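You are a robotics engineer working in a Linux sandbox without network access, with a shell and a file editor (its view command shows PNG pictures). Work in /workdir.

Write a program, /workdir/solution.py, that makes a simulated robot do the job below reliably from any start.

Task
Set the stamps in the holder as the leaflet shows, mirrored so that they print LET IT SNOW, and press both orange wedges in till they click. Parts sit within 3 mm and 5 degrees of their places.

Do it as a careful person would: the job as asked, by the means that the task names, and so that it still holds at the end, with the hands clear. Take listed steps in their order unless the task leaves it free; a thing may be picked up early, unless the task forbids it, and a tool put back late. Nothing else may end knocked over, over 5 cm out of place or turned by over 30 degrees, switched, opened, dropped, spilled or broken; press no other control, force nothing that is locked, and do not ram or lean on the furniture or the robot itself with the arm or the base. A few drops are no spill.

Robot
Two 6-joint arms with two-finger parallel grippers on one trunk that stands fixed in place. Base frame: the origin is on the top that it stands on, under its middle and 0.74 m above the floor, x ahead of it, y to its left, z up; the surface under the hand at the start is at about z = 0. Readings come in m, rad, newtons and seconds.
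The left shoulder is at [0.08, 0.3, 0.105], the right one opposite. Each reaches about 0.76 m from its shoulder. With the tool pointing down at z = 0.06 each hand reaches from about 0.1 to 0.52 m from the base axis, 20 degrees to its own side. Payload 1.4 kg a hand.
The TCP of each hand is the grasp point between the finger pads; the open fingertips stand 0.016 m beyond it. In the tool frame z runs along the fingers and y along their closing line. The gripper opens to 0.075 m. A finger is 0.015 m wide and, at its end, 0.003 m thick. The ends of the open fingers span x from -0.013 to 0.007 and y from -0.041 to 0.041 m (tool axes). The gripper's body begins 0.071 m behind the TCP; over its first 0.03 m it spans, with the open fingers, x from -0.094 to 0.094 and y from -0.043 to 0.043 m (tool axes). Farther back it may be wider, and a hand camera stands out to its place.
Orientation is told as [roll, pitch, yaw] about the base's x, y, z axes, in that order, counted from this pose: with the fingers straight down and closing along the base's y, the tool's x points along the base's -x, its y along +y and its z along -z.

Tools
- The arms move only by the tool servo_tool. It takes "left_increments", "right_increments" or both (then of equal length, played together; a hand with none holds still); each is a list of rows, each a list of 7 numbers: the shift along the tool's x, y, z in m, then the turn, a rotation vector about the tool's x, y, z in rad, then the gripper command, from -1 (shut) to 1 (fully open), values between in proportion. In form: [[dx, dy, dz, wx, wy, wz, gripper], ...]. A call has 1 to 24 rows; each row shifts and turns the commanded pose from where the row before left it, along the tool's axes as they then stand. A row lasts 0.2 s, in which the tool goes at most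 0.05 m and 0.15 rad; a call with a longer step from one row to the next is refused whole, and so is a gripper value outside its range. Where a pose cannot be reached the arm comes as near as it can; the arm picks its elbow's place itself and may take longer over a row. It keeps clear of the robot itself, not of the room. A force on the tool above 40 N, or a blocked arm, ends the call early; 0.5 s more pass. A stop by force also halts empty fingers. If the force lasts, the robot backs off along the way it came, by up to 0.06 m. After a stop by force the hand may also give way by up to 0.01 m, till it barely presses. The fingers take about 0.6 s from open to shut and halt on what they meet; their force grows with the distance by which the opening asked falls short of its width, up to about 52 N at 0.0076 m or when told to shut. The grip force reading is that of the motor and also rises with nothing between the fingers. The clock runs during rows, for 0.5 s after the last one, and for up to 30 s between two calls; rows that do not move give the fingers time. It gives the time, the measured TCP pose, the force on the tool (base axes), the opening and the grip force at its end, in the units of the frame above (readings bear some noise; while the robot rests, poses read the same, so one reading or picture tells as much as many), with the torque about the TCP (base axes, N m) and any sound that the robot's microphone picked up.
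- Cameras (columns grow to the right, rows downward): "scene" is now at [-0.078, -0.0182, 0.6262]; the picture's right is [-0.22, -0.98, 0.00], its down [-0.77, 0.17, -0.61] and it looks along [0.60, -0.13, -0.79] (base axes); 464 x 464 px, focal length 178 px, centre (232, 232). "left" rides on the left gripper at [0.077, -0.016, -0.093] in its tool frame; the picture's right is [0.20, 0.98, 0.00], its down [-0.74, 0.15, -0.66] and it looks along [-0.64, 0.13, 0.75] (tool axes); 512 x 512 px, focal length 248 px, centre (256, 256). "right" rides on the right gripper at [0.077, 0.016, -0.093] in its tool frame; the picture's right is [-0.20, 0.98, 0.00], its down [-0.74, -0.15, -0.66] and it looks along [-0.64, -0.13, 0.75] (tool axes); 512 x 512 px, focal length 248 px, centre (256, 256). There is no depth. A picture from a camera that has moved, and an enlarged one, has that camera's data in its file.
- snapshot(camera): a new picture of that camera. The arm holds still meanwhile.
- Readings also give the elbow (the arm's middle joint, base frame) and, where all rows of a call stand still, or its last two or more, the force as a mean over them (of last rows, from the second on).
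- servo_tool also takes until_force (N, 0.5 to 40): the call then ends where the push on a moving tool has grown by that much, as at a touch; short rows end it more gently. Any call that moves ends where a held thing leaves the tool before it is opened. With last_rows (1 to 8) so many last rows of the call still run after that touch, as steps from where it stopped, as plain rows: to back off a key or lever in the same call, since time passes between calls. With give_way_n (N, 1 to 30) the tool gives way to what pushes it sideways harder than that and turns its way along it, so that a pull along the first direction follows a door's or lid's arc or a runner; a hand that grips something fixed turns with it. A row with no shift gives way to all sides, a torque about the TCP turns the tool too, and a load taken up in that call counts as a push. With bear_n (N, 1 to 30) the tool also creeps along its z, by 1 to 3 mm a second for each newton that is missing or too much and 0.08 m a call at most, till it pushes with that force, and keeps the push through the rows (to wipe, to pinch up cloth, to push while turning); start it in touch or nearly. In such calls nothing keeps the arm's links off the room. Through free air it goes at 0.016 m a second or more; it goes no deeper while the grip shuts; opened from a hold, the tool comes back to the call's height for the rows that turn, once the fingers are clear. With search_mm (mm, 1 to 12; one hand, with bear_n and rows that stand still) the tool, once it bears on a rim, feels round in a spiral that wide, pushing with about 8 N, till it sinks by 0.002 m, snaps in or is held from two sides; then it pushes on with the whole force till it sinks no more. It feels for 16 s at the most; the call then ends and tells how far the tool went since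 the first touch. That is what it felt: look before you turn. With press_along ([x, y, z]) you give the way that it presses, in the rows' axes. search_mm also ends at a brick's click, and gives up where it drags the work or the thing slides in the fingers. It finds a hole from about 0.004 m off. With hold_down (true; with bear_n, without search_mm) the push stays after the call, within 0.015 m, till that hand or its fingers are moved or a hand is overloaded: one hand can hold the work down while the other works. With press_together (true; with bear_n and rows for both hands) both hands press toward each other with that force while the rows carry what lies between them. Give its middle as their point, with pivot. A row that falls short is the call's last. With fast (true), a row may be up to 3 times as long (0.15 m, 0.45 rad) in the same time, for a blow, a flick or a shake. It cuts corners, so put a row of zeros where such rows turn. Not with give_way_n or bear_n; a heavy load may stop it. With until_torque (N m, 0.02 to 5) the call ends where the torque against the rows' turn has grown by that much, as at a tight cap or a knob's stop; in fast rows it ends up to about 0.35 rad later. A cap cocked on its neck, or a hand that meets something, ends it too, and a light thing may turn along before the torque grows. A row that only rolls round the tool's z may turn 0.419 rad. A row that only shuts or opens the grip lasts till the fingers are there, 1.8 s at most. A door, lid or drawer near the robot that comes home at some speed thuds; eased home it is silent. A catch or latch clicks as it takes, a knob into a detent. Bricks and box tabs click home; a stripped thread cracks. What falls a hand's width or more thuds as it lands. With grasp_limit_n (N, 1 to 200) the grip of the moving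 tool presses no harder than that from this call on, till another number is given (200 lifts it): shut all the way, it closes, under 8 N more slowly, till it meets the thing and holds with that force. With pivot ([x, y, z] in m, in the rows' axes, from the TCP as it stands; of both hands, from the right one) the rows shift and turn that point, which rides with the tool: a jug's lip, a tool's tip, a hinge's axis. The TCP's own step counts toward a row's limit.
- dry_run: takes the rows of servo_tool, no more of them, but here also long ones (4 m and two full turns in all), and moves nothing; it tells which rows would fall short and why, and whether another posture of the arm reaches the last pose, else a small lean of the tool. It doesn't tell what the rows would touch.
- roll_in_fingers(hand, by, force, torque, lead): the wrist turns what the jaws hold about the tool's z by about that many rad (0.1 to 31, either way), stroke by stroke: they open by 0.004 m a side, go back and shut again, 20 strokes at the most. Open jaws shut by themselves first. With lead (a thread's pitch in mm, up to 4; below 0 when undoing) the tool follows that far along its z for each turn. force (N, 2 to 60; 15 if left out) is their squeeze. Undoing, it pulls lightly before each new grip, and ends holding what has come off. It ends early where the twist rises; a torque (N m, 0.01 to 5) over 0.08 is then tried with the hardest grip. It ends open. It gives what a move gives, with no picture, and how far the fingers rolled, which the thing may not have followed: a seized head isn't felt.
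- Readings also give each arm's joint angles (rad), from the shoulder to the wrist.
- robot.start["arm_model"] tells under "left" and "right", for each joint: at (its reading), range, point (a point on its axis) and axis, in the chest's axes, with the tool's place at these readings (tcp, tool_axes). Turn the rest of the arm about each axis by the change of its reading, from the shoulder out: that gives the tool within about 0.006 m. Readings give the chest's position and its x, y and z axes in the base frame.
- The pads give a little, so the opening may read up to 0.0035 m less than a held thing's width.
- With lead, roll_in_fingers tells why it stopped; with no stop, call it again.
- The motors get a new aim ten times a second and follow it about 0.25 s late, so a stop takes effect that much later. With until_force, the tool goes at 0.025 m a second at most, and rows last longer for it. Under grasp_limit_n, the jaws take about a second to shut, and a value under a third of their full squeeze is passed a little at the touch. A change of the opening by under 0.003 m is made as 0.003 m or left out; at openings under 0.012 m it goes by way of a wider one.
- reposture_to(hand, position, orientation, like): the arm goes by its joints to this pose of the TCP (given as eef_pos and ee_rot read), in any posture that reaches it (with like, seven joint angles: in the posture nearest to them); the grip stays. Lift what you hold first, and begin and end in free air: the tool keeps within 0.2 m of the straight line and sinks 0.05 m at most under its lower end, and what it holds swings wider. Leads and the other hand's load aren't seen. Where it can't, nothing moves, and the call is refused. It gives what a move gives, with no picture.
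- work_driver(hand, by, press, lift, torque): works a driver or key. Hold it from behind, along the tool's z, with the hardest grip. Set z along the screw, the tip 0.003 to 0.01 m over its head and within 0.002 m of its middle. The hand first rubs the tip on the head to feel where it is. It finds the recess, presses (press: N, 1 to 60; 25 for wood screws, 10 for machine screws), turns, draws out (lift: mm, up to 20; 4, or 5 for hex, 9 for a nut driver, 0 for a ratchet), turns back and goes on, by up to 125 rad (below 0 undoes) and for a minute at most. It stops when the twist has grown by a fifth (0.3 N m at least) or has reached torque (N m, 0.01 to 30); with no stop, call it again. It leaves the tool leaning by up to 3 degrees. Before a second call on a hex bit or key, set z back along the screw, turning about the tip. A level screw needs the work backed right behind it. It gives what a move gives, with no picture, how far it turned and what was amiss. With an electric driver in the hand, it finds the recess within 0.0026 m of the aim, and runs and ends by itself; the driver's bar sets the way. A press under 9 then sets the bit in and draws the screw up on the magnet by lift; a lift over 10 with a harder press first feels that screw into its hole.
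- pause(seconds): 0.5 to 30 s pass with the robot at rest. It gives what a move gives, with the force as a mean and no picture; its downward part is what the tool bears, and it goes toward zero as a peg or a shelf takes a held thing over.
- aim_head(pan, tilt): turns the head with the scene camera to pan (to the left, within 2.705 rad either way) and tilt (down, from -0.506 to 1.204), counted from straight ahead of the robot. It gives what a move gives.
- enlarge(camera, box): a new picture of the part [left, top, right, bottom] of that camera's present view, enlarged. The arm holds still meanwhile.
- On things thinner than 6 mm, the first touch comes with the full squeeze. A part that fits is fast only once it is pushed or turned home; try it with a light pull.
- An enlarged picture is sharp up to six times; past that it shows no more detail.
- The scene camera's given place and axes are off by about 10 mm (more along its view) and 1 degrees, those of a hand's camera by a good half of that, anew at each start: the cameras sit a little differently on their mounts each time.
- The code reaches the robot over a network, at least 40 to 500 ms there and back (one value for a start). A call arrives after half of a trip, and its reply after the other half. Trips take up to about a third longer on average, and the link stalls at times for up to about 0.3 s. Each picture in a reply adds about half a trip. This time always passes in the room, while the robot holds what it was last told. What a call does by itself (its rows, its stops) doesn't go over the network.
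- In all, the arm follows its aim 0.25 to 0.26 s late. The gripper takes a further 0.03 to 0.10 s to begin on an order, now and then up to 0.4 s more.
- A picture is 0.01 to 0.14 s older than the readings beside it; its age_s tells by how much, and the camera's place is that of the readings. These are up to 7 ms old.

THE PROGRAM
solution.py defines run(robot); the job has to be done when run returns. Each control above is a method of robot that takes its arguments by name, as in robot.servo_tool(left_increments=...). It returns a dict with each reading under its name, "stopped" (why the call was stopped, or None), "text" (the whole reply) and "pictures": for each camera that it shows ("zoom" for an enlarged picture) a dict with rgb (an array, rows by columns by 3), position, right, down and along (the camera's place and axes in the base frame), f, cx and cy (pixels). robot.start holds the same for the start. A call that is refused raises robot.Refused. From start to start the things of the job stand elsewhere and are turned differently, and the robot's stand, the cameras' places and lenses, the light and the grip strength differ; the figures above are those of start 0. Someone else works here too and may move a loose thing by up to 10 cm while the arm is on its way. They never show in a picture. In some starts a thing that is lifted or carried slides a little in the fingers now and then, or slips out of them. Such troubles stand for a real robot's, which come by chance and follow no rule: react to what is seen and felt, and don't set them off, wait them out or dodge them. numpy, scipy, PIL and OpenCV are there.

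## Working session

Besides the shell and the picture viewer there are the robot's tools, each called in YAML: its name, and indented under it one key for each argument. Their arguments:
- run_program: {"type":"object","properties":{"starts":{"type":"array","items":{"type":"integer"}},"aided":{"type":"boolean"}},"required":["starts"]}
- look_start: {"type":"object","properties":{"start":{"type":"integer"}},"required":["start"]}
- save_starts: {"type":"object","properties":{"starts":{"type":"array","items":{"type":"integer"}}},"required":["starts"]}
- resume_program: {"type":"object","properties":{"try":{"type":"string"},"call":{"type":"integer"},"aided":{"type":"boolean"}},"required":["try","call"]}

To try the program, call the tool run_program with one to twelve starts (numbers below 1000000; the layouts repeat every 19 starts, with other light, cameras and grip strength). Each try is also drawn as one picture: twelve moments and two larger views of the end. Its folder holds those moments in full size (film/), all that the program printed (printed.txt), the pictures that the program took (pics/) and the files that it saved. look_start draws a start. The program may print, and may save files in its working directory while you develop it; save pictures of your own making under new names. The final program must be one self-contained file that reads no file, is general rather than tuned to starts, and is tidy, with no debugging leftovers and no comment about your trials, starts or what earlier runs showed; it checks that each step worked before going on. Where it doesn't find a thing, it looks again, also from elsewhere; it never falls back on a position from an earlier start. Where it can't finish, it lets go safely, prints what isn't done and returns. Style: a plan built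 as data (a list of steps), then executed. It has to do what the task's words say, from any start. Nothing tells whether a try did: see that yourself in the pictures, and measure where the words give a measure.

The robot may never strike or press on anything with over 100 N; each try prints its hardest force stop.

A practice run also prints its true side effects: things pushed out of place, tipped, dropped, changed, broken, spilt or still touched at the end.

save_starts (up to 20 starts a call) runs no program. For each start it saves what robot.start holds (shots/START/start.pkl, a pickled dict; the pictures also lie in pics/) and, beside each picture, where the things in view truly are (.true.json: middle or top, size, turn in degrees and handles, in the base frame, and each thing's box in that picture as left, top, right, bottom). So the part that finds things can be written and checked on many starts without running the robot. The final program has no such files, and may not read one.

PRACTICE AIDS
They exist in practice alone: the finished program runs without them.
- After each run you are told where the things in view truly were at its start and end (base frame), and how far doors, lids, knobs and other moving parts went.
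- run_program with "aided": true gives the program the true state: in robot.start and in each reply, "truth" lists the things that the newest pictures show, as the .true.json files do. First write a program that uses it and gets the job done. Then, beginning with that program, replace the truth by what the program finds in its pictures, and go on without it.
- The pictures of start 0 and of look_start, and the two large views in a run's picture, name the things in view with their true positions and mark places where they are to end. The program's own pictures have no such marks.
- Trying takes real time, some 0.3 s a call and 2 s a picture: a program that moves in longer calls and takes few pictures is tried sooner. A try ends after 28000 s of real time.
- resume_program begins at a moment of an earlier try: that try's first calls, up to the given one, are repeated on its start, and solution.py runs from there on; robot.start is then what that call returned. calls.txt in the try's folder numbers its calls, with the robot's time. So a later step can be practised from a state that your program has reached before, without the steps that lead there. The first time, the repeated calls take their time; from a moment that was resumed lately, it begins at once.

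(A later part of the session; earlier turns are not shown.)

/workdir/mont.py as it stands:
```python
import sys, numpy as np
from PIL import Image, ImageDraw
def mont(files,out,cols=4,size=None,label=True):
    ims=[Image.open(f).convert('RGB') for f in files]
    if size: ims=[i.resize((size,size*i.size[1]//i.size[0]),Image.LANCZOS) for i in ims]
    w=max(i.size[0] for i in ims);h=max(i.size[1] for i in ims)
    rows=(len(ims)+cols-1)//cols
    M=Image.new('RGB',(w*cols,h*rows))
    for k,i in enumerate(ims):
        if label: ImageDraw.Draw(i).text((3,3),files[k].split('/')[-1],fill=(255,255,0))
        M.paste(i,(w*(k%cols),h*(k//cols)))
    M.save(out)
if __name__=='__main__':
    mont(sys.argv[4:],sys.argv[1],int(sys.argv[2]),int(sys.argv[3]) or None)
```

```bash
cd /workdir && ls && cat base.py && cat kin.py && cat ef.py
```

```text
an1.pkl
an1.py
an2.py
an3.py
an4.py
an5.py
an6.py
an7.py
base.py
ef.py
kin.py
mont.py
pics
runs
shots
solution.py
start0
import numpy as np, pickle, time
from scipy.spatial.transform import Rotation as Rot
R0=np.diag([-1.,1,-1])
def rv(v): return Rot.from_rotvec(v).as_matrix()
def rlog(R): return Rot.from_matrix(R).as_rotvec()
def rpy2R(e): return Rot.from_euler('xyz',e).as_matrix()@R0
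def Rz(a): return rv([0,0,a])
def tool(yaw,pitch=0,roll=0): return Rz(np.radians(yaw))@rv([0,np.radians(pitch),0])@rv([np.radians(roll),0,0])@R0
def proj(p,X):
    d=np.array(X)-p['position']; z=d@p['along']
    return p['cx']+p['f']*(d@p['right'])/z, p['cy']+p['f']*(d@p['down'])/z
class Bot:
    def __init__(s,robot):
        s.r=robot; s.last=robot.start; s.g={'left':1.,'right':1.}; s.log=[('start',{},robot.start)]
        s.cmd={h:s.pose(h) for h in s.g}
    def call(s,name,**k):
        t=time.time()
        r=getattr(s.r,name)(**k)
        if 'left_eef_pos' in r or 'right_eef_pos' in r: s.last={**s.last,**r}
        s.log.append((name,k,r)); s.dt=time.time()-t
        return r
    def pose(s,h): return np.array(s.last[h+'_eef_pos']),rpy2R(s.last[h+'_ee_rot'])
    def rows(s,p0,Ra,p1,Rb,g,step=0.03,rstep=0.12,n=1):
        w=rlog(Ra.T@Rb)
        n=max(n,int(np.ceil(np.linalg.norm(p1-p0)/step)),int(np.ceil(np.linalg.norm(w)/rstep)))
        return [list(map(float,np.r_[(Ra@rv(w*i/n)).T@(p1-p0)/n,w/n,g])) for i in range(n)]
    def go(s,h,p,R,g=None,frm='meas',step=0.03,n=1,**k):
        if g is not None: s.g[h]=g
        p=np.array(p,float)
        p0,Ra=s.pose(h) if frm=='meas' else s.cmd[h]
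        rows=s.rows(p0,Ra,p,R,s.g[h],step=step,n=n)
        for i in range(0,len(rows),24):
            r=s.call('servo_tool',**{h+'_increments':rows[i:i+24]},**k)
        s.cmd[h]=(p,R)
        pm,Rm=s.pose(h)
        note('go',len(s.log)-1,h,np.round(p,4),'err mm',np.round((pm-p)*1e3,1),'deg',np.round(np.degrees(rlog(Rm@R.T)),2),'F',r[h+'_wrist_force'],'w',r[h+'_gripper_width'],r['stopped'],'t',r['t'],list(r.get('pictures',{})))
        return r
    def zoom(s,cam,pic,X,half):
        u,v=proj(pic,X)
        W=pic['rgb'].shape[0]
        u=min(max(u,half),W-half);v=min(max(v,half),W-half)
        return s.call('enlarge',camera=cam,box=[int(u-half),int(v-half),int(u+half),int(v+half)])['pictures']['zoom']
    def snap(s,cam): return s.call('snapshot',camera=cam)['pictures'][cam]
    def save(s): pickle.dump(s.log,open('log.pkl','wb'))
_f=open('notes.txt','w')
def note(*a): print(*a,file=_f,flush=True)
import numpy as np
from scipy.spatial.transform import Rotation as Rot
R0=np.diag([-1.,1,-1])
def rv(v): return Rot.from_rotvec(v).as_matrix()
def rlog(R): return Rot.from_matrix(R).as_rotvec()
def rpy2R(e): return Rot.from_euler('xyz',e).as_matrix()@R0
def R2rpy(R): return Rot.from_matrix(R@R0.T).as_euler('xyz')
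class Kin:
    def __init__(s,m,chest=(0,0,0.105)):
        idx=[0,1,3,4,5,6]
        s.at=np.array(m['at'])[idx]; s.rng=np.array(m['range'])[idx]
        s.pt=np.array(m['point'])[idx]+chest; s.ax=np.array(m['axis'])[idx]
        s.ax/=np.linalg.norm(s.ax,axis=1)[:,None]
        s.tcp=np.array(m['tcp'])+chest; s.R=Rot.from_matrix(np.array(m['tool_axes']).T).as_matrix()
    def fk(s,q,jac=False):
        R=np.eye(3);t=np.zeros(3);P=[];A=[]
        for i in range(6):
            P.append(R@s.pt[i]+t);A.append(R@s.ax[i])
            Ri=rv(s.ax[i]*(q[i]-s.at[i]))
            t=t+R@(s.pt[i]-Ri@s.pt[i]);R=R@Ri
        p=R@s.tcp+t
        if not jac: return p,R@s.R
        P=np.array(P);A=np.array(A)
        return p,R@s.R,np.vstack([np.cross(A,p-P).T,A.T]),P
    def ik(s,p,R,q0=None):
        q=s.at.copy() if q0 is None else np.array(q0)
        for it in range(60):
            pp,RR,J,_=s.fk(q,True)
            e=np.r_[p-pp,0.2*rlog(R@RR.T)];J=J.copy();J[3:]*=0.2
            if np.linalg.norm(e)<1e-5:break
            d=J.T@np.linalg.solve(J@J.T+1e-5*np.eye(6),e)
            d*=min(1,0.4/np.abs(d).max())
            q=np.clip(q+d,s.rng[:,0],s.rng[:,1])
        return q,np.linalg.norm(e)
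import numpy as np, cv2, pickle
from scipy.spatial.transform import Rotation as Rot
from scipy.ndimage import map_coordinates, gaussian_filter1d
R0=np.diag([-1.,1,-1])
def rv(v): return Rot.from_rotvec(v).as_matrix()
def rlog(R): return Rot.from_matrix(R).as_rotvec()
def rpy2R(e): return Rot.from_euler('xyz',e).as_matrix()@R0
def T_(R,p):
    T=np.eye(4);T[:3,:3]=R;T[:3,3]=p;return T
def inv(T): return T_(T[:3,:3].T,-T[:3,:3].T@T[:3,3])
def camT(p): return T_(Rot.from_matrix(np.array([p['right'],p['down'],p['along']]).T).as_matrix(),p['position'])
def app(T,X): return X@T[:3,:3].T+T[:3,3]
def pj(p,X): return np.c_[p['cx']+p['f']*X[:,0]/X[:,2],p['cy']+p['f']*X[:,1]/X[:,2]]
def samp(img,U):
    return cv2.remap(img,(U[...,0]-.5).astype(np.float32),(U[...,1]-.5).astype(np.float32),cv2.INTER_LINEAR,borderMode=cv2.BORDER_REPLICATE)
def rect(hx,hy,z,c=(0,0),d=0.003):
    P=[];D=[];N=[]
    cs=np.array([[hx,-hy],[hx,hy],[-hx,hy],[-hx,-hy]])+c
    for i in range(4):
        a,b=cs[i],cs[(i+1)%4];L=np.linalg.norm(b-a);n=int(L/d);t=(b-a)/L
        for k in range(n): P.append(np.r_[a+(b-a)*(k+.5)/n,z]);D.append(np.r_[t,0]);N.append([t[1],-t[0],0])
    return np.array(P),np.array(D),np.array(N)
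def measure(p,feat,T,P,D,N,rng,w,ok=None):
    X=app(T,P);U=pj(p,X)
    t=pj(p,app(T,P+D*1e-4))-U;t/=np.linalg.norm(t,axis=1)[:,None]
    n=np.c_[t[:,1],-t[:,0]];n*=np.sign(((pj(p,app(T,P+N*1e-4))-U)*n).sum(1))[:,None]
    st=max(0.25,rng/24);s=np.arange(-rng-3*w,rng+3*w+1e-6,st)
    pr=sum(samp(feat,U[:,None]+n[:,None]*s[None,:,None]+t[:,None]*k) for k in (-1,0,1))/3
    g=-gaussian_filter1d(pr,w/st,axis=1,order=1)*w/st*2.5
    g[:,np.abs(s)>rng]=0
    i=np.clip(g.argmax(1),1,len(s)-2);a=np.arange(len(i))
    den=g[a,i-1]-2*g[a,i]+g[a,i+1]
    off=s[i]+st*np.clip(0.5*(g[a,i-1]-g[a,i+1])/np.minimum(den,-1e-9),-1,1)
    E=U+n*off[:,None];H,W=feat.shape
    good=(X[:,2]>0.02)&(E[:,0]>3)&(E[:,0]<W-3)&(E[:,1]>3)&(E[:,1]<H-3)&(np.abs(off)<rng-st)
    return E,n,g[a,i],good
def solve(p,T,P,E,n,scale,prior=None,its=6):
    for it in range(its):
        X=app(T,P);r=((E-pj(p,X))*n).sum(1)
        a=p['f']/X[:,2:]*np.c_[n,-(n*X[:,:2]).sum(1)/X[:,2]]
        al=a@T[:3,:3]
        J=np.c_[al,np.cross(P,al)]
        w=1/(1+(r/scale)**2)**2/scale**2
        A=(J*w[:,None]).T@J+np.diag([1e4]*3+[100]*3)
        d=np.linalg.solve(A,(J*w[:,None]).T@r)
        T=T@T_(rv(d[3:]),d[:3])
    return T,r
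def fit_holder(p,T,hx=0.048,hy=0.095):
    im=p['rgb'].astype(np.float32)+4
    gr=cv2.GaussianBlur(im,(0,0),0.8);gr=np.log(gr[...,1]/gr[...,0])
    green=np.clip((gr-0.15)/0.2,0,1)
    P,D,N=rect(hx,hy,0)
    lum=im[...,0].copy()
    dark=(cv2.GaussianBlur(im.max(2),(0,0),1)<48)&(green<0.5)
    dark=cv2.dilate(cv2.morphologyEx(dark.astype(np.uint8),cv2.MORPH_OPEN,np.ones((5,5))),np.ones((7,7))).astype(np.float32)
    k=p['f']/248
    for rng,w,f,sc in ((40,3,0,12),(25,3,0,6),(10,2,0,2),(4,1,1,1),(2,.7,1,.4),(1.5,.7,1,.25)):
        E,n,g,ok=measure(p,lum if f else 1-green,T,P,D,N,rng*k,w*k**.5)
        ok&=g>(15 if f else .4)
        ok&=samp(dark,E[None])[0]<.1
        T,r=solve(p,T,P[ok],E[ok],n[ok],sc*k)
    return T,r,P[ok],E[ok],n[ok]
```

```bash
cd /workdir && cat an2.py && cat an5.py && cat an6.py && cat solution.py
```

```text
from ef import *
from kin import Kin
from scipy.optimize import least_squares
np.set_printoptions(precision=2,suppress=True,linewidth=170)
out=pickle.load(open('an1.pkl','rb'))
for run,(D,am,TH) in out.items():
  for h in ('right','left'):
    DD=[d for d in D if d['h']==h and len(d['res'])>110 and np.median(abs(d['res']))<0.1]
    if not DD: continue
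    K=Kin(am[h]);idx=[0,1,3,4,5,6]
    Q=np.array([np.array(d['q'])[idx] for d in DD])
    M0=np.mean([inv(d['tool'])@d['C'] for d in DD],0);M0[:3,:3]=Rot.from_matrix(M0[:3,:3]).as_matrix()
    # refine q from camera pose
    Q2=[]
    for q,d in zip(Q,DD):
        t=d['C']@inv(M0);Q2.append(K.ik(t[:3,3],t[:3,:3],q)[0])
    print(run,h,'q(cam)-q(read) deg',np.degrees(np.array(Q2)-Q).mean(0),np.degrees(np.array(Q2)-Q).std(0))
    Q=np.array(Q2)
    def grav(q):
        p,R,J,P=K.fk(q,True);A=J[3:].T
        ms=[(1.2,(P[1]+P[2])/2,1),(1.0,(P[2]+P[3])/2,2),(.4,P[4],3),(.9,p-R[:,2]*.11,5)]
        return np.array([sum(np.cross(c-P[j],[0,0,-9.81*m])@A[j] for m,c,l in ms if l>=j) for j in range(6)])
    G=np.array([grav(q) for q in Q])
    def model(x,k):
        q=Q[k]+x[:6]+x[12:18]*G[k]
        p,R=K.fk(q);return T_(R,p)@M0@T_(rv(x[9:12]),x[6:9])
    def res(x,raw=False):
        r=[]
        for k,d in enumerate(DD):
            E=inv(model(x,k))@(TH@T_(rv([0,0,x[20]]),[x[18],x[19],0])@inv(d['T']))
            Tw=inv(M0);E=M0@E@Tw
            r.append(np.r_[E[:3,3]*1e3,np.degrees(rlog(E[:3,:3]))*3])
        if raw: return np.array(r)/[1,1,1,3,3,3]
        return np.r_[np.ravel(r),x[:6]/.04,x[6:9]/.004,x[9:12]/.007,x[12:18]/.01,x[18:]/[.001,.001,.01]]
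    s=least_squares(res,np.zeros(21));x=s.x
    print(' off',np.degrees(x[:6]),'cam',x[6:9]*1e3,np.degrees(x[9:12]),'comp deg/Nm',np.degrees(x[12:18]),x[18:]*1e3)
    print(' rms',res(x,True).std(0))
    # per-pose joint residual
    JR=[]
    for k,d in enumerate(DD):
        Ct=TH@T_(rv([0,0,x[20]]),[x[18],x[19],0])@inv(d['T'])@inv(M0@T_(rv(x[9:12]),x[6:9]))
        q=Q[k]+x[:6]+x[12:18]*G[k]
        JR.append(np.degrees(K.ik(Ct[:3,3],Ct[:3,:3],q)[0]-q))
    JR=np.array(JR);print(' joint resid std',JR.std(0))
    dq=np.sign(np.diff(Q,axis=0));print(' corr with dir',[round(np.mean(JR[1:,j]*dq[:,j]),2) for j in range(6)])
    if run=='005_start0': print(np.c_[JR[1:],np.degrees(np.diff(Q,axis=0)),G[1:,3:5]])
from ef import *
from PIL import Image
from scipy.optimize import least_squares
np.set_printoptions(precision=2,suppress=True,linewidth=170)
def stampV(a=12,b=12,h=12,c=1,c2=1):
    return np.array([[sx*(a-k),sy*(b-k),z] for sx in(-1,1) for sy in(-1,1) for k,z in((c2,-h),(0,-h+c2),(0,h-c),(c,h))])*1e-3
def wedgeV(a=9,b=12,h=11.5,n=6,l=8,c=1,cy=0,cy2=0):
    return np.array([[sx*x,sy*y,z] for sx in(-1,1) for sy in(-1,1) for x,y,z in((n,b-cy,-h),(a,b,-h+l),(a,b,h-c),(a-c,b-cy2,h))])*1e-3
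def sil(p,T,V,step=8):
    U=pj(p,app(T,V));i=cv2.convexHull(U.astype(np.float32),returnPoints=False)[:,0];j=np.roll(i,-1)
    I=[];J=[];S=[]
    for a,b in zip(i,j):
        n=int(np.linalg.norm(U[a]-U[b])/step)
        for k in range(n): I.append(a);J.append(b);S.append((k+.5)/n)
    return np.array(I),np.array(J),np.array(S)[:,None]
def meas(p,feat,T,V,rng,w):
    I,J,S=sil(p,T,V,4);P=V[I]*(1-S)+V[J]*S;D=V[J]-V[I];D/=np.linalg.norm(D,axis=1)[:,None]
    E,n,g,ok=measure(p,feat,T,P,D,P/np.linalg.norm(P,axis=1)[:,None],rng,w)
    ok&=g>8
    return I[ok],J[ok],S[ok],P[ok],E[ok],n[ok]
def fit(p,V,Rs,X0):
    im=p['rgb'].astype(np.float32);feat=im[...,0]-im[...,2];C=camT(p)
    m=cv2.GaussianBlur(feat,(0,0),2)>8
    n,lab,st,cen=cv2.connectedComponentsWithStats(m.astype(np.uint8));k=1+np.argmax(st[1:,4]/(100+np.linalg.norm(cen[1:]-256,axis=1)))
    hull=cv2.convexHull(np.argwhere(lab==k)[:,::-1].astype(np.int32));mm=cv2.moments(hull);c=np.array([mm['m10'],mm['m01']])/mm['m00']
    hm=np.zeros(m.shape,np.uint8);cv2.fillConvexPoly(hm,hull,1);feat=np.where(cv2.erode(hm,np.ones((9,9)))>0,np.maximum(feat,20),feat)
    ray=np.r_[(c-[p['cx'],p['cy']])/p['f'],1];d=(X0-C[2,3])/(C[:3,:3]@ray)[2]
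    best=None
    for R in Rs:
        T=T_(C[:3,:3].T@R,ray*d)
        for rng,w,sc in((25,3,10),(15,2,5),(8,1.5,2),(4,1.2,1),(3,1.2,.6),(3,1.2,.5)):
            I,J,S,P,E,n=meas(p,feat,T,V,rng,w);T,r=solve(p,T,P,E,n,sc)
        s=np.sum(np.exp(-r**2/2))/len(sil(p,T,V,4)[0])
        tl=np.degrees(np.arccos(np.clip((C[:3,:3]@T[:3,:3]@R.T)[2,2],-1,1)))
        if tl>8: s-=.3
        if best is None or s>best[0]: best=(s,T,I,J,S,E,n,r,tl,feat)
    return best
pics=[]
for run in('004_start0','006_start0'):
    L=pickle.load(open(f'runs/{run}/log.pkl','rb'))
    z=[r['pictures']['zoom'] for nm,k,r in L if nm=='enlarge']
    pics+= [(q,i<4) for i,q in enumerate(z[:7])] if run[2]=='4' else [(q,i>=15) for i,q in enumerate(z[:17]) if i not in(10,11)]
Rz=lambda a:rv([0,0,np.radians(a)])
res={0:[],1:[]};ims=[]
for p,w in pics:
    V=wedgeV() if w else stampV()
    b=fit(p,V,[Rz(a)@rv([0,np.pi/2,0]) for a in range(0,360,20)] if w else [Rz(a) for a in range(0,90,15)],.017 if w else .02)
    print(w,'score %.2f tilt %.1f med %.2f'%(b[0],b[8],np.median(abs(b[7]))),(camT(p)@b[1])[:3,3]*1e3)
    res[int(w)].append((p,b))
for w,f,x0 in((0,stampV,[12,12,12,1,1]),(1,wedgeV,[9,12,11.5,6,8,1,0.2,0.2])):
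    obs=res[w]
    for rep in range(3):
        def rs(x):
            V=f(*x[:len(x0)]);r=[]
            for k,(p,b) in enumerate(obs):
                d=x[len(x0)+6*k:][:6];T=b[1]@T_(rv(d[3:]*.01),d[:3]*1e-3);P=V[b[2]]*(1-b[4])+V[b[3]]*b[4]
                r.append(((b[5]-pj(p,app(T,P)))*b[6]).sum(1))
            return np.r_[np.concatenate(r),(x[1]-12)*100,(x[:len(x0)]-x0)*.3]
        s=least_squares(rs,np.r_[x0,np.zeros(6*len(obs))],loss='cauchy',f_scale=.5)
        print(w,s.x[:len(x0)],np.median(abs(s.fun)));V=f(*s.x[:len(x0)]);o2=[]
        for k,(p,b) in enumerate(obs):
            d=s.x[len(x0)+6*k:][:6];T=b[1]@T_(rv(d[3:]*.01),d[:3]*1e-3)
            I,J,S,P,E,n=meas(p,b[9],T,V,4,1.2);o2.append((p,(0,T,I,J,S,E,n,0,0,b[9])))
        obs=o2
    for p,b in obs[:6 if w else 3]:
        im=cv2.resize((255*(p['rgb']/255.)**.7).astype(np.uint8),None,fx=2,fy=2,interpolation=cv2.INTER_CUBIC);U=pj(p,app(b[1],V))*2
        for u in U: cv2.circle(im,(int(u[0]),int(u[1])),2,(0,255,255),-1)
        c=U.mean(0).astype(int).clip(260,1024-260);ims.append(im[c[1]-260:c[1]+260,c[0]-260:c[0]+260])
Image.fromarray(np.vstack([np.hstack(ims[i:i+3]) for i in(0,3,6)])).save('pics/a.png')
# slot depth
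out=pickle.load(open('an1.pkl','rb'));dd=[]
for run,(D,am,TH) in out.items():
  for d in D:
    if len(d['res'])<120: continue
    p=d['p'];T=d['T'];cam=inv(T)[:3,3];lum=p['rgb'][...,0].astype(np.float32)
    for x,sg in((.0352,-1),(-.0104,-1),(.0104,1),(-.0352,1)):
        if (cam[0]-x)*sg/cam[2]<.4: continue
        zs=np.arange(-.003,.018,.00025);ys=np.linspace(-.06,.06,40)
        X=np.array([[x,y,-z] for z in zs for y in ys]);U=pj(p,app(T,X)).reshape(len(zs),40,2)
        if U.min()<0 or U.max()>511: continue
        pr=np.median(samp(lum,U),1);g=np.gradient(pr);dd.append(zs[g.argmax()]*1e3)
print('depth',np.sort(dd))
exec(open('an5.py').read().split('res={0')[0])
import json
things=json.load(open('shots/0/pics/000_scene.true.json'))['things']
ims=[]
for p,w in pics:
    if w: continue
    b=fit(p,stampV(h=12,c2=1.5),[Rz(a) for a in range(0,90,15)],.02);W=camT(p)@b[1]
    th=min(things,key=lambda t:np.linalg.norm(np.array(t['centre'])-W[:3,3]))
    want=Rz(th['yaw']+90)
    k=max(range(4),key=lambda k:np.trace((W[:3,:3]@Rz(90*k)).T@want));T=b[1]@T_(Rz(90*k),[0,0,0])
    xs,ys=np.mgrid[12:-12:-.1,12:-12:-.1]
    U=pj(p,app(T,np.c_[xs.ravel(),ys.ravel(),0*xs.ravel()+14.5]*1e-3)).reshape(240,240,2)
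    im=(255*(samp(p['rgb'],U)/255.)**.7).astype(np.uint8)
    for v in range(0,240,40): im[v,::2]=255;im[::2,v]=255
    ims.append(im)
Image.fromarray(np.vstack([np.hstack([ims[i] for i in r]) for r in((1,4,6,7,9),(11,12,14,15,10))])).resize((1500,600)).save('pics/a.png')
# leaflet close
a=Image.open('runs/003_start11/pics/005_zoom.png').crop((110,270,370,420)).resize((1040,600),Image.BICUBIC).point(lambda v:min(255,v*1.7))
M=Image.new('RGB',(1500,1200));M.paste(Image.open('pics/a.png'),(0,0));M.paste(a,(0,600));M.save('pics/a.png')
for s in range(19):
    d=pickle.load(open(f'shots/{s}/start.pkl','rb'));o=[]
    for c,p in d['pictures'].items():
        im=cv2.GaussianBlur(p['rgb'].astype(np.float32),(0,0),1)+1;l=np.log(im)
        rb=l[...,0]-l[...,2];gg=l[...,1]-(l[...,0]+l[...,2])/2
        m=(abs(rb)<.25)&(abs(gg)<.12)&(im.mean(2)>60)&(im.max(2)<245)
        g=(gg>.2)&(im[...,1]>1.08*im[...,2])&(im[...,1]>30)
        o.append('%s n(%.2f %.2f sd%.2f L%3d) g(%.2f %.2f L%2d)'%(c[0],np.median(rb[m]),np.median(gg[m]),rb[m].std(),np.median(im[m]),np.median(rb[g])-np.median(rb[m]),np.median(gg[g])-np.median(gg[m]),np.median(im[g][:,1])) if g.sum()>50 else '')
    print(s,*o)
import numpy as np, pickle, time
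from scipy.spatial.transform import Rotation as Rot
R0=np.diag([-1.,1,-1])
def rv(v): return Rot.from_rotvec(v).as_matrix()
def rlog(R): return Rot.from_matrix(R).as_rotvec()
def rpy2R(e): return Rot.from_euler('xyz',e).as_matrix()@R0
def Rz(a): return rv([0,0,a])
def tool(yaw,pitch=0,roll=0): return Rz(np.radians(yaw))@rv([0,np.radians(pitch),0])@rv([np.radians(roll),0,0])@R0
def proj(p,X):
    d=np.array(X)-p['position']; z=d@p['along']
    return p['cx']+p['f']*(d@p['right'])/z, p['cy']+p['f']*(d@p['down'])/z
class Bot:
    def __init__(s,robot):
        s.r=robot; s.last=robot.start; s.g={'left':1.,'right':1.}; s.log=[('start',{},robot.start)]
        s.cmd={h:s.pose(h) for h in s.g}
    def call(s,name,**k):
        t=time.time()
        r=getattr(s.r,name)(**k)
        if 'left_eef_pos' in r or 'right_eef_pos' in r: s.last={**s.last,**r}
        s.log.append((name,k,r)); s.dt=time.time()-t
        return r
    def pose(s,h): return np.array(s.last[h+'_eef_pos']),rpy2R(s.last[h+'_ee_rot'])
    def rows(s,p0,Ra,p1,Rb,g,step=0.03,rstep=0.12,n=1):
        w=rlog(Ra.T@Rb)
        n=max(n,int(np.ceil(np.linalg.norm(p1-p0)/step)),int(np.ceil(np.linalg.norm(w)/rstep)))
        return [list(map(float,np.r_[(Ra@rv(w*i/n)).T@(p1-p0)/n,w/n,g])) for i in range(n)]
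    def go(s,h,p,R,g=None,frm='meas',step=0.03,n=1,**k):
        if g is not None: s.g[h]=g
        p=np.array(p,float)
        p0,Ra=s.pose(h) if frm=='meas' else s.cmd[h]
        rows=s.rows(p0,Ra,p,R,s.g[h],step=step,n=n)
        for i in range(0,len(rows),24):
            r=s.call('servo_tool',**{h+'_increments':rows[i:i+24]},**k)
        s.cmd[h]=(p,R)
        pm,Rm=s.pose(h)
        note('go',len(s.log)-1,h,np.round(p,4),'err mm',np.round((pm-p)*1e3,1),'deg',np.round(np.degrees(rlog(Rm@R.T)),2),'F',r[h+'_wrist_force'],'w',r[h+'_gripper_width'],r['stopped'],'t',r['t'],list(r.get('pictures',{})))
        return r
    def zoom(s,cam,pic,X,half):
        u,v=proj(pic,X)
        W=pic['rgb'].shape[0]
        u=min(max(u,half),W-half);v=min(max(v,half),W-half)
        return s.call('enlarge',camera=cam,box=[int(u-half),int(v-half),int(u+half),int(v+half)])['pictures']['zoom']
    def snap(s,cam): return s.call('snapshot',camera=cam)['pictures'][cam]
    def save(s): pickle.dump(s.log,open('log.pkl','wb'))
_f=open('notes.txt','w')
def note(*a): print(*a,file=_f,flush=True)
def run(robot):
    b=Bot(robot)
    try:
        P={'left':[('L',.375,.164),('*',.298,.111),('T',.386,.064),('S',.3,.056),('O',.19,.125)],
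           'right':[('W',.429,-.023),('E',.27,-.43),('I',.258,-.347),('*',.181,-.294),('w',.348,-.312)]}
        for h,sg in (('left',-1),('right',1)):
            home=b.pose(h);base=np.array([0.06,-0.3*sg])
            for nm,x,y in P[h]:
                X=np.array([x,y,0.025]);az=np.degrees(np.arctan2(y-base[1],x-base[0]));r=np.hypot(*(X[:2]-base))
                for dy,pit in (((0,-10),(70,0)) if r>0.2 else ((90,0),)):
                    if r>0.4 and dy: continue
                    R=tool(az)@np.eye(3); R=Rz(np.radians(az))@rv([0,np.radians(-15 if r>0.4 else pit),0])@Rz(np.radians(dy))@R0
                    p=X-R[:,2]*0.06-R[:,0]*0.035
                    b.go(h,p,R,step=0.045)
                    pic=b.snap(h);b.zoom(h,pic,X,60)
            b.go(h,*home,step=0.045)
        # the right gripper seen by the left camera
        b.go('left',[0.27,0.12,0.16],tool(-55,-40),step=0.045)
        for yaw in (30,120,75):
            b.go('right',[0.3,-0.07,0.075],tool(yaw),g=-0.36,step=0.045)
            pic=b.snap('left');b.zoom('left',pic,[0.3,-0.07,0.13],100);b.zoom('left',pic,[0.3,-0.07,0.075],43)
    finally: b.save()
```

View /workdir/start0/pics/000_scene.png

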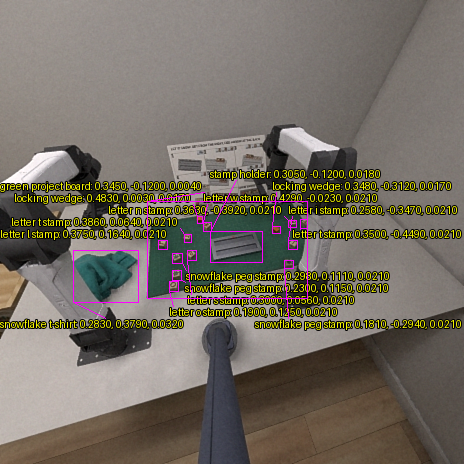

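View /workdir/start0/pics/000_right.png

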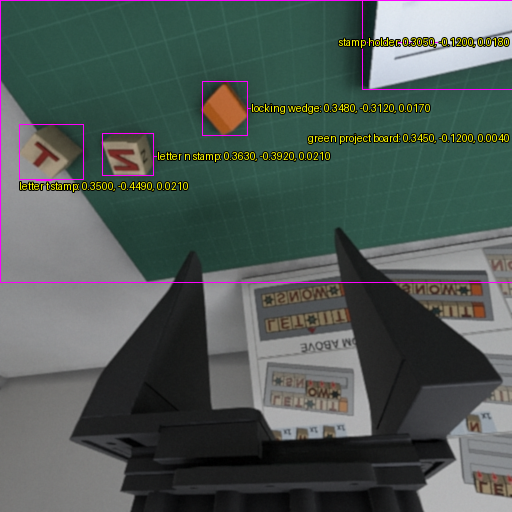

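```bash
cd /workdir && python3 -c "
import json,pickle,numpy as np
d=json.load(open('shots/0/pics/000_scene.true.json'))
print(d.keys())
for t in d['things']: print(t)
s=pickle.load(open('shots/0/start.pkl','rb'))
print(s.keys()); print(s['arm_model']['right'])
"; ls runs/006_start0 runs/006_start0/pics | head -80
```

```text
dict_keys(['time_s', 'things'])
{'name': 'letter l stamp', 'centre': [0.375, 0.164, 0.021], 'size': [0.024, 0.024, 0.026], 'yaw': 159.0, 'tilt': 0, 'foot_top_z': [0.008, 0.035], 'box': [158, 240, 167, 249]}
{'name': 'letter t stamp', 'centre': [0.35, -0.449, 0.021], 'size': [0.024, 0.024, 0.026], 'yaw': 24.0, 'tilt': 0, 'foot_top_z': [0.008, 0.035], 'box': [300, 219, 307, 228]}
{'name': 'snowflake peg stamp', 'centre': [0.298, 0.111, 0.021], 'size': [0.024, 0.024, 0.026], 'yaw': 18.0, 'tilt': 0, 'foot_top_z': [0.008, 0.035], 'box': [172, 253, 182, 263]}
{'name': 'letter i stamp', 'centre': [0.258, -0.347, 0.021], 'size': [0.024, 0.024, 0.026], 'yaw': 37.0, 'tilt': 0, 'foot_top_z': [0.008, 0.035], 'box': [288, 240, 297, 249]}
{'name': 'letter t stamp', 'centre': [0.386, 0.064, 0.021], 'size': [0.024, 0.024, 0.026], 'yaw': 164.0, 'tilt': 0, 'foot_top_z': [0.008, 0.035], 'box': [184, 234, 191, 242]}
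{'name': 'snowflake peg stamp', 'centre': [0.23, 0.115, 0.021], 'size': [0.024, 0.024, 0.026], 'yaw': 92.0, 'tilt': 0, 'foot_top_z': [0.008, 0.035], 'box': [172, 270, 181, 280]}
{'name': 'letter s stamp', 'centre': [0.3, 0.056, 0.021], 'size': [0.024, 0.024, 0.026], 'yaw': 125.0, 'tilt': 0, 'foot_top_z': [0.008, 0.035], 'box': [187, 250, 196, 260]}
{'name': 'letter n stamp', 'centre': [0.363, -0.392, 0.021], 'size': [0.024, 0.024, 0.026], 'yaw': 168.0, 'tilt': 0, 'foot_top_z': [0.008, 0.035], 'box': [288, 220, 296, 227]}
{'name': 'letter o stamp', 'centre': [0.19, 0.125, 0.021], 'size': [0.024, 0.024, 0.026], 'yaw': 176.0, 'tilt': 0, 'foot_top_z': [0.008, 0.035], 'box': [169, 281, 178, 291]}
{'name': 'letter w stamp', 'centre': [0.429, -0.023, 0.021], 'size': [0.024, 0.024, 0.026], 'yaw': -51.0, 'tilt': 0, 'foot_top_z': [0.008, 0.035], 'box': [203, 222, 211, 231]}
{'name': 'snowflake peg stamp', 'centre': [0.181, -0.294, 0.021], 'size': [0.024, 0.024, 0.026], 'yaw': 167.0, 'tilt': 0, 'foot_top_z': [0.008, 0.035], 'box': [284, 260, 293, 268]}
{'name': 'locking wedge', 'centre': [0.483, 0.003, 0.017], 'size': [0.018, 0.024, 0.023], 'yaw': -97.0, 'tilt': 90, 'foot_top_z': [0.008, 0.026], 'box': [197, 216, 202, 223]}
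{'name': 'locking wedge', 'centre': [0.348, -0.312, 0.017], 'size': [0.018, 0.024, 0.023], 'yaw': -62.0, 'tilt': 90, 'foot_top_z': [0.008, 0.026], 'box': [272, 226, 280, 233]}
{'name': 'snowflake t-shirt', 'centre': [0.283, 0.379, 0.032], 'corners': [[0.182, 0.43, 0.004], [0.33, 0.262, 0.008], [0.382, 0.345, 0.002], [0.212, 0.479, 0.004]], 'top_z': 0.111, 'own_corners': [[0.204, 0.375, 0.001], [0.276, 0.383, 0.001], [0.332, 0.281, 0.001], [0.228, 0.456, 0.001]], 'lies_open': 0.2, 'neck': [0.367, 0.356, 0.005], 'box': [73, 250, 138, 302]}
{'name': 'green project board', 'centre': [0.345, -0.12, 0.004], 'size': [0.68, 0.34, 0.008], 'yaw': -90.0, 'tilt': 0, 'foot_top_z': [0.0, 0.008], 'box': [147, 201, 307, 298]}
{'name': 'stamp holder', 'centre': [0.305, -0.12, 0.018], 'size': [0.19, 0.096, 0.019], 'yaw': -90.0, 'tilt': 0, 'foot_top_z': [0.008, 0.027], 'box': [210, 231, 262, 262]}
dict_keys(['stopped', 'text', 't', 'left_eef_pos', 'left_ee_rot', 'left_wrist_force', 'left_moment', 'left_gripper_width', 'left_finger_force', 'left_joint angles', 'left_elbow', 'right_eef_pos', 'right_ee_rot', 'right_wrist_force', 'right_moment', 'right_gripper_width', 'right_finger_force', 'right_joint angles', 'right_elbow', 'chest position', 'chest axes', 'head pan, tilt', 'pictures', 'arm_model'])
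{'at': [0.00436, 0.43371, 0.0, 1.2713, 1.43536, 1.56608, 0.00942], 'range': [[-2.58309, 3.01942], [-1.53589, 2.05949], [0.0, 0.0], [0.03491, 3.05433], [-1.53589, 1.53589], [0.03491, 3.10669], [-2.05949, 2.05949]], 'point': [[0.06, -0.3, -0.0409], [0.08, -0.2999, 0.0], [0.08, -0.2999, 0.0], [0.1909, -0.2994, 0.2396], [0.4417, -0.2983, 0.2663], [0.4813, -0.2982, 0.1923], [0.4419, -0.2982, 0.157]], 'axis': [[0.0, 0.0, 1.0], [-0.0043, 1.0, 0.0], [0.0, 0.0, 0.0], [-0.0043, 1.0, 0.0], [-0.0043, 1.0, 0.0], [-1.0, -0.0043, -0.0012], [0.0012, 0.0047, -1.0]], 'slides': [False, False, False, False, False, False, False], 'tcp': [0.398, -0.2973, 0.0259], 'tool_axes': [[-1.0, 0.005, -0.0012], [0.005, 1.0, 0.0047], [0.0012, 0.0047, -1.0]]}
runs/006_start0:
calls.txt
film
film.png
log.pkl
notes.txt
pics
printed.txt
solution.py

runs/006_start0/pics:
000_left.json
000_left.png
000_right.json
000_right.png
000_scene.json
000_scene.png
002_left.json
002_left.png
003_zoom.json
003_zoom.png
006_left.json
006_left.png
007_zoom.json
007_zoom.png
009_left.json
009_left.png
011_zoom.json
011_zoom.png
013_left.json
013_left.png
014_zoom.json
014_zoom.png
017_left.json
017_left.png
018_zoom.json
018_zoom.png
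020_left.json
020_left.png
021_zoom.json
021_zoom.png
024_left.json
024_left.png
025_zoom.json
025_zoom.png
027_left.json
027_left.png
029_zoom.json
029_zoom.png
031_left.json
031_left.png
032_zoom.json
032_zoom.png
036_right.json
036_right.png
037_zoom.json
037_zoom.png
040_right.json
040_right.png
041_zoom.json
041_zoom.png
043_right.json
043_right.png
044_zoom.json
044_zoom.png
047_right.json
047_right.png
048_zoom.json
048_zoom.png
051_right.json
051_right.png
052_zoom.json
052_zoom.png
054_right.json
054_right.png
055_zoom.json
055_zoom.png
058_right.json
058_right.png
059_zoom.json
```

```bash
cd /workdir && ls runs/003_start11/pics/*.png runs/004_start0/pics/*.png; python3 mont.py pics/a.png 5 300 $(ls runs/006_start0/pics/*zoom.png | head -20); python3 mont.py pics/b.png 3 512 $(ls runs/003_start11/pics/*zoom.png | head -6)
```

```text
runs/003_start11/pics/000_left.png
runs/003_start11/pics/000_right.png
runs/003_start11/pics/000_scene.png
runs/003_start11/pics/001_zoom.png
runs/003_start11/pics/002_zoom.png
runs/003_start11/pics/003_zoom.png
runs/003_start11/pics/004_zoom.png
runs/003_start11/pics/005_zoom.png
runs/003_start11/pics/006_zoom.png
runs/003_start11/pics/007_zoom.png
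runs/003_start11/pics/008_zoom.png
runs/004_start0/pics/000_left.png
runs/004_start0/pics/000_right.png
runs/004_start0/pics/000_scene.png
runs/004_start0/pics/026_right.png
runs/004_start0/pics/027_zoom.png
runs/004_start0/pics/030_right.png
runs/004_start0/pics/031_zoom.png
runs/004_start0/pics/033_right.png
runs/004_start0/pics/035_zoom.png
runs/004_start0/pics/037_right.png
runs/004_start0/pics/038_zoom.png
runs/004_start0/pics/041_right.png
runs/004_start0/pics/042_zoom.png
runs/004_start0/pics/045_right.png
runs/004_start0/pics/046_zoom.png
runs/004_start0/pics/050_right.png
runs/004_start0/pics/051_zoom.png
runs/004_start0/pics/054_right.png
runs/004_start0/pics/055_zoom.png
runs/004_start0/pics/056_scene.png
runs/004_start0/pics/057_zoom.png
runs/004_start0/pics/059_scene.png
runs/004_start0/pics/060_zoom.png
runs/004_start0/pics/061_right.png
```

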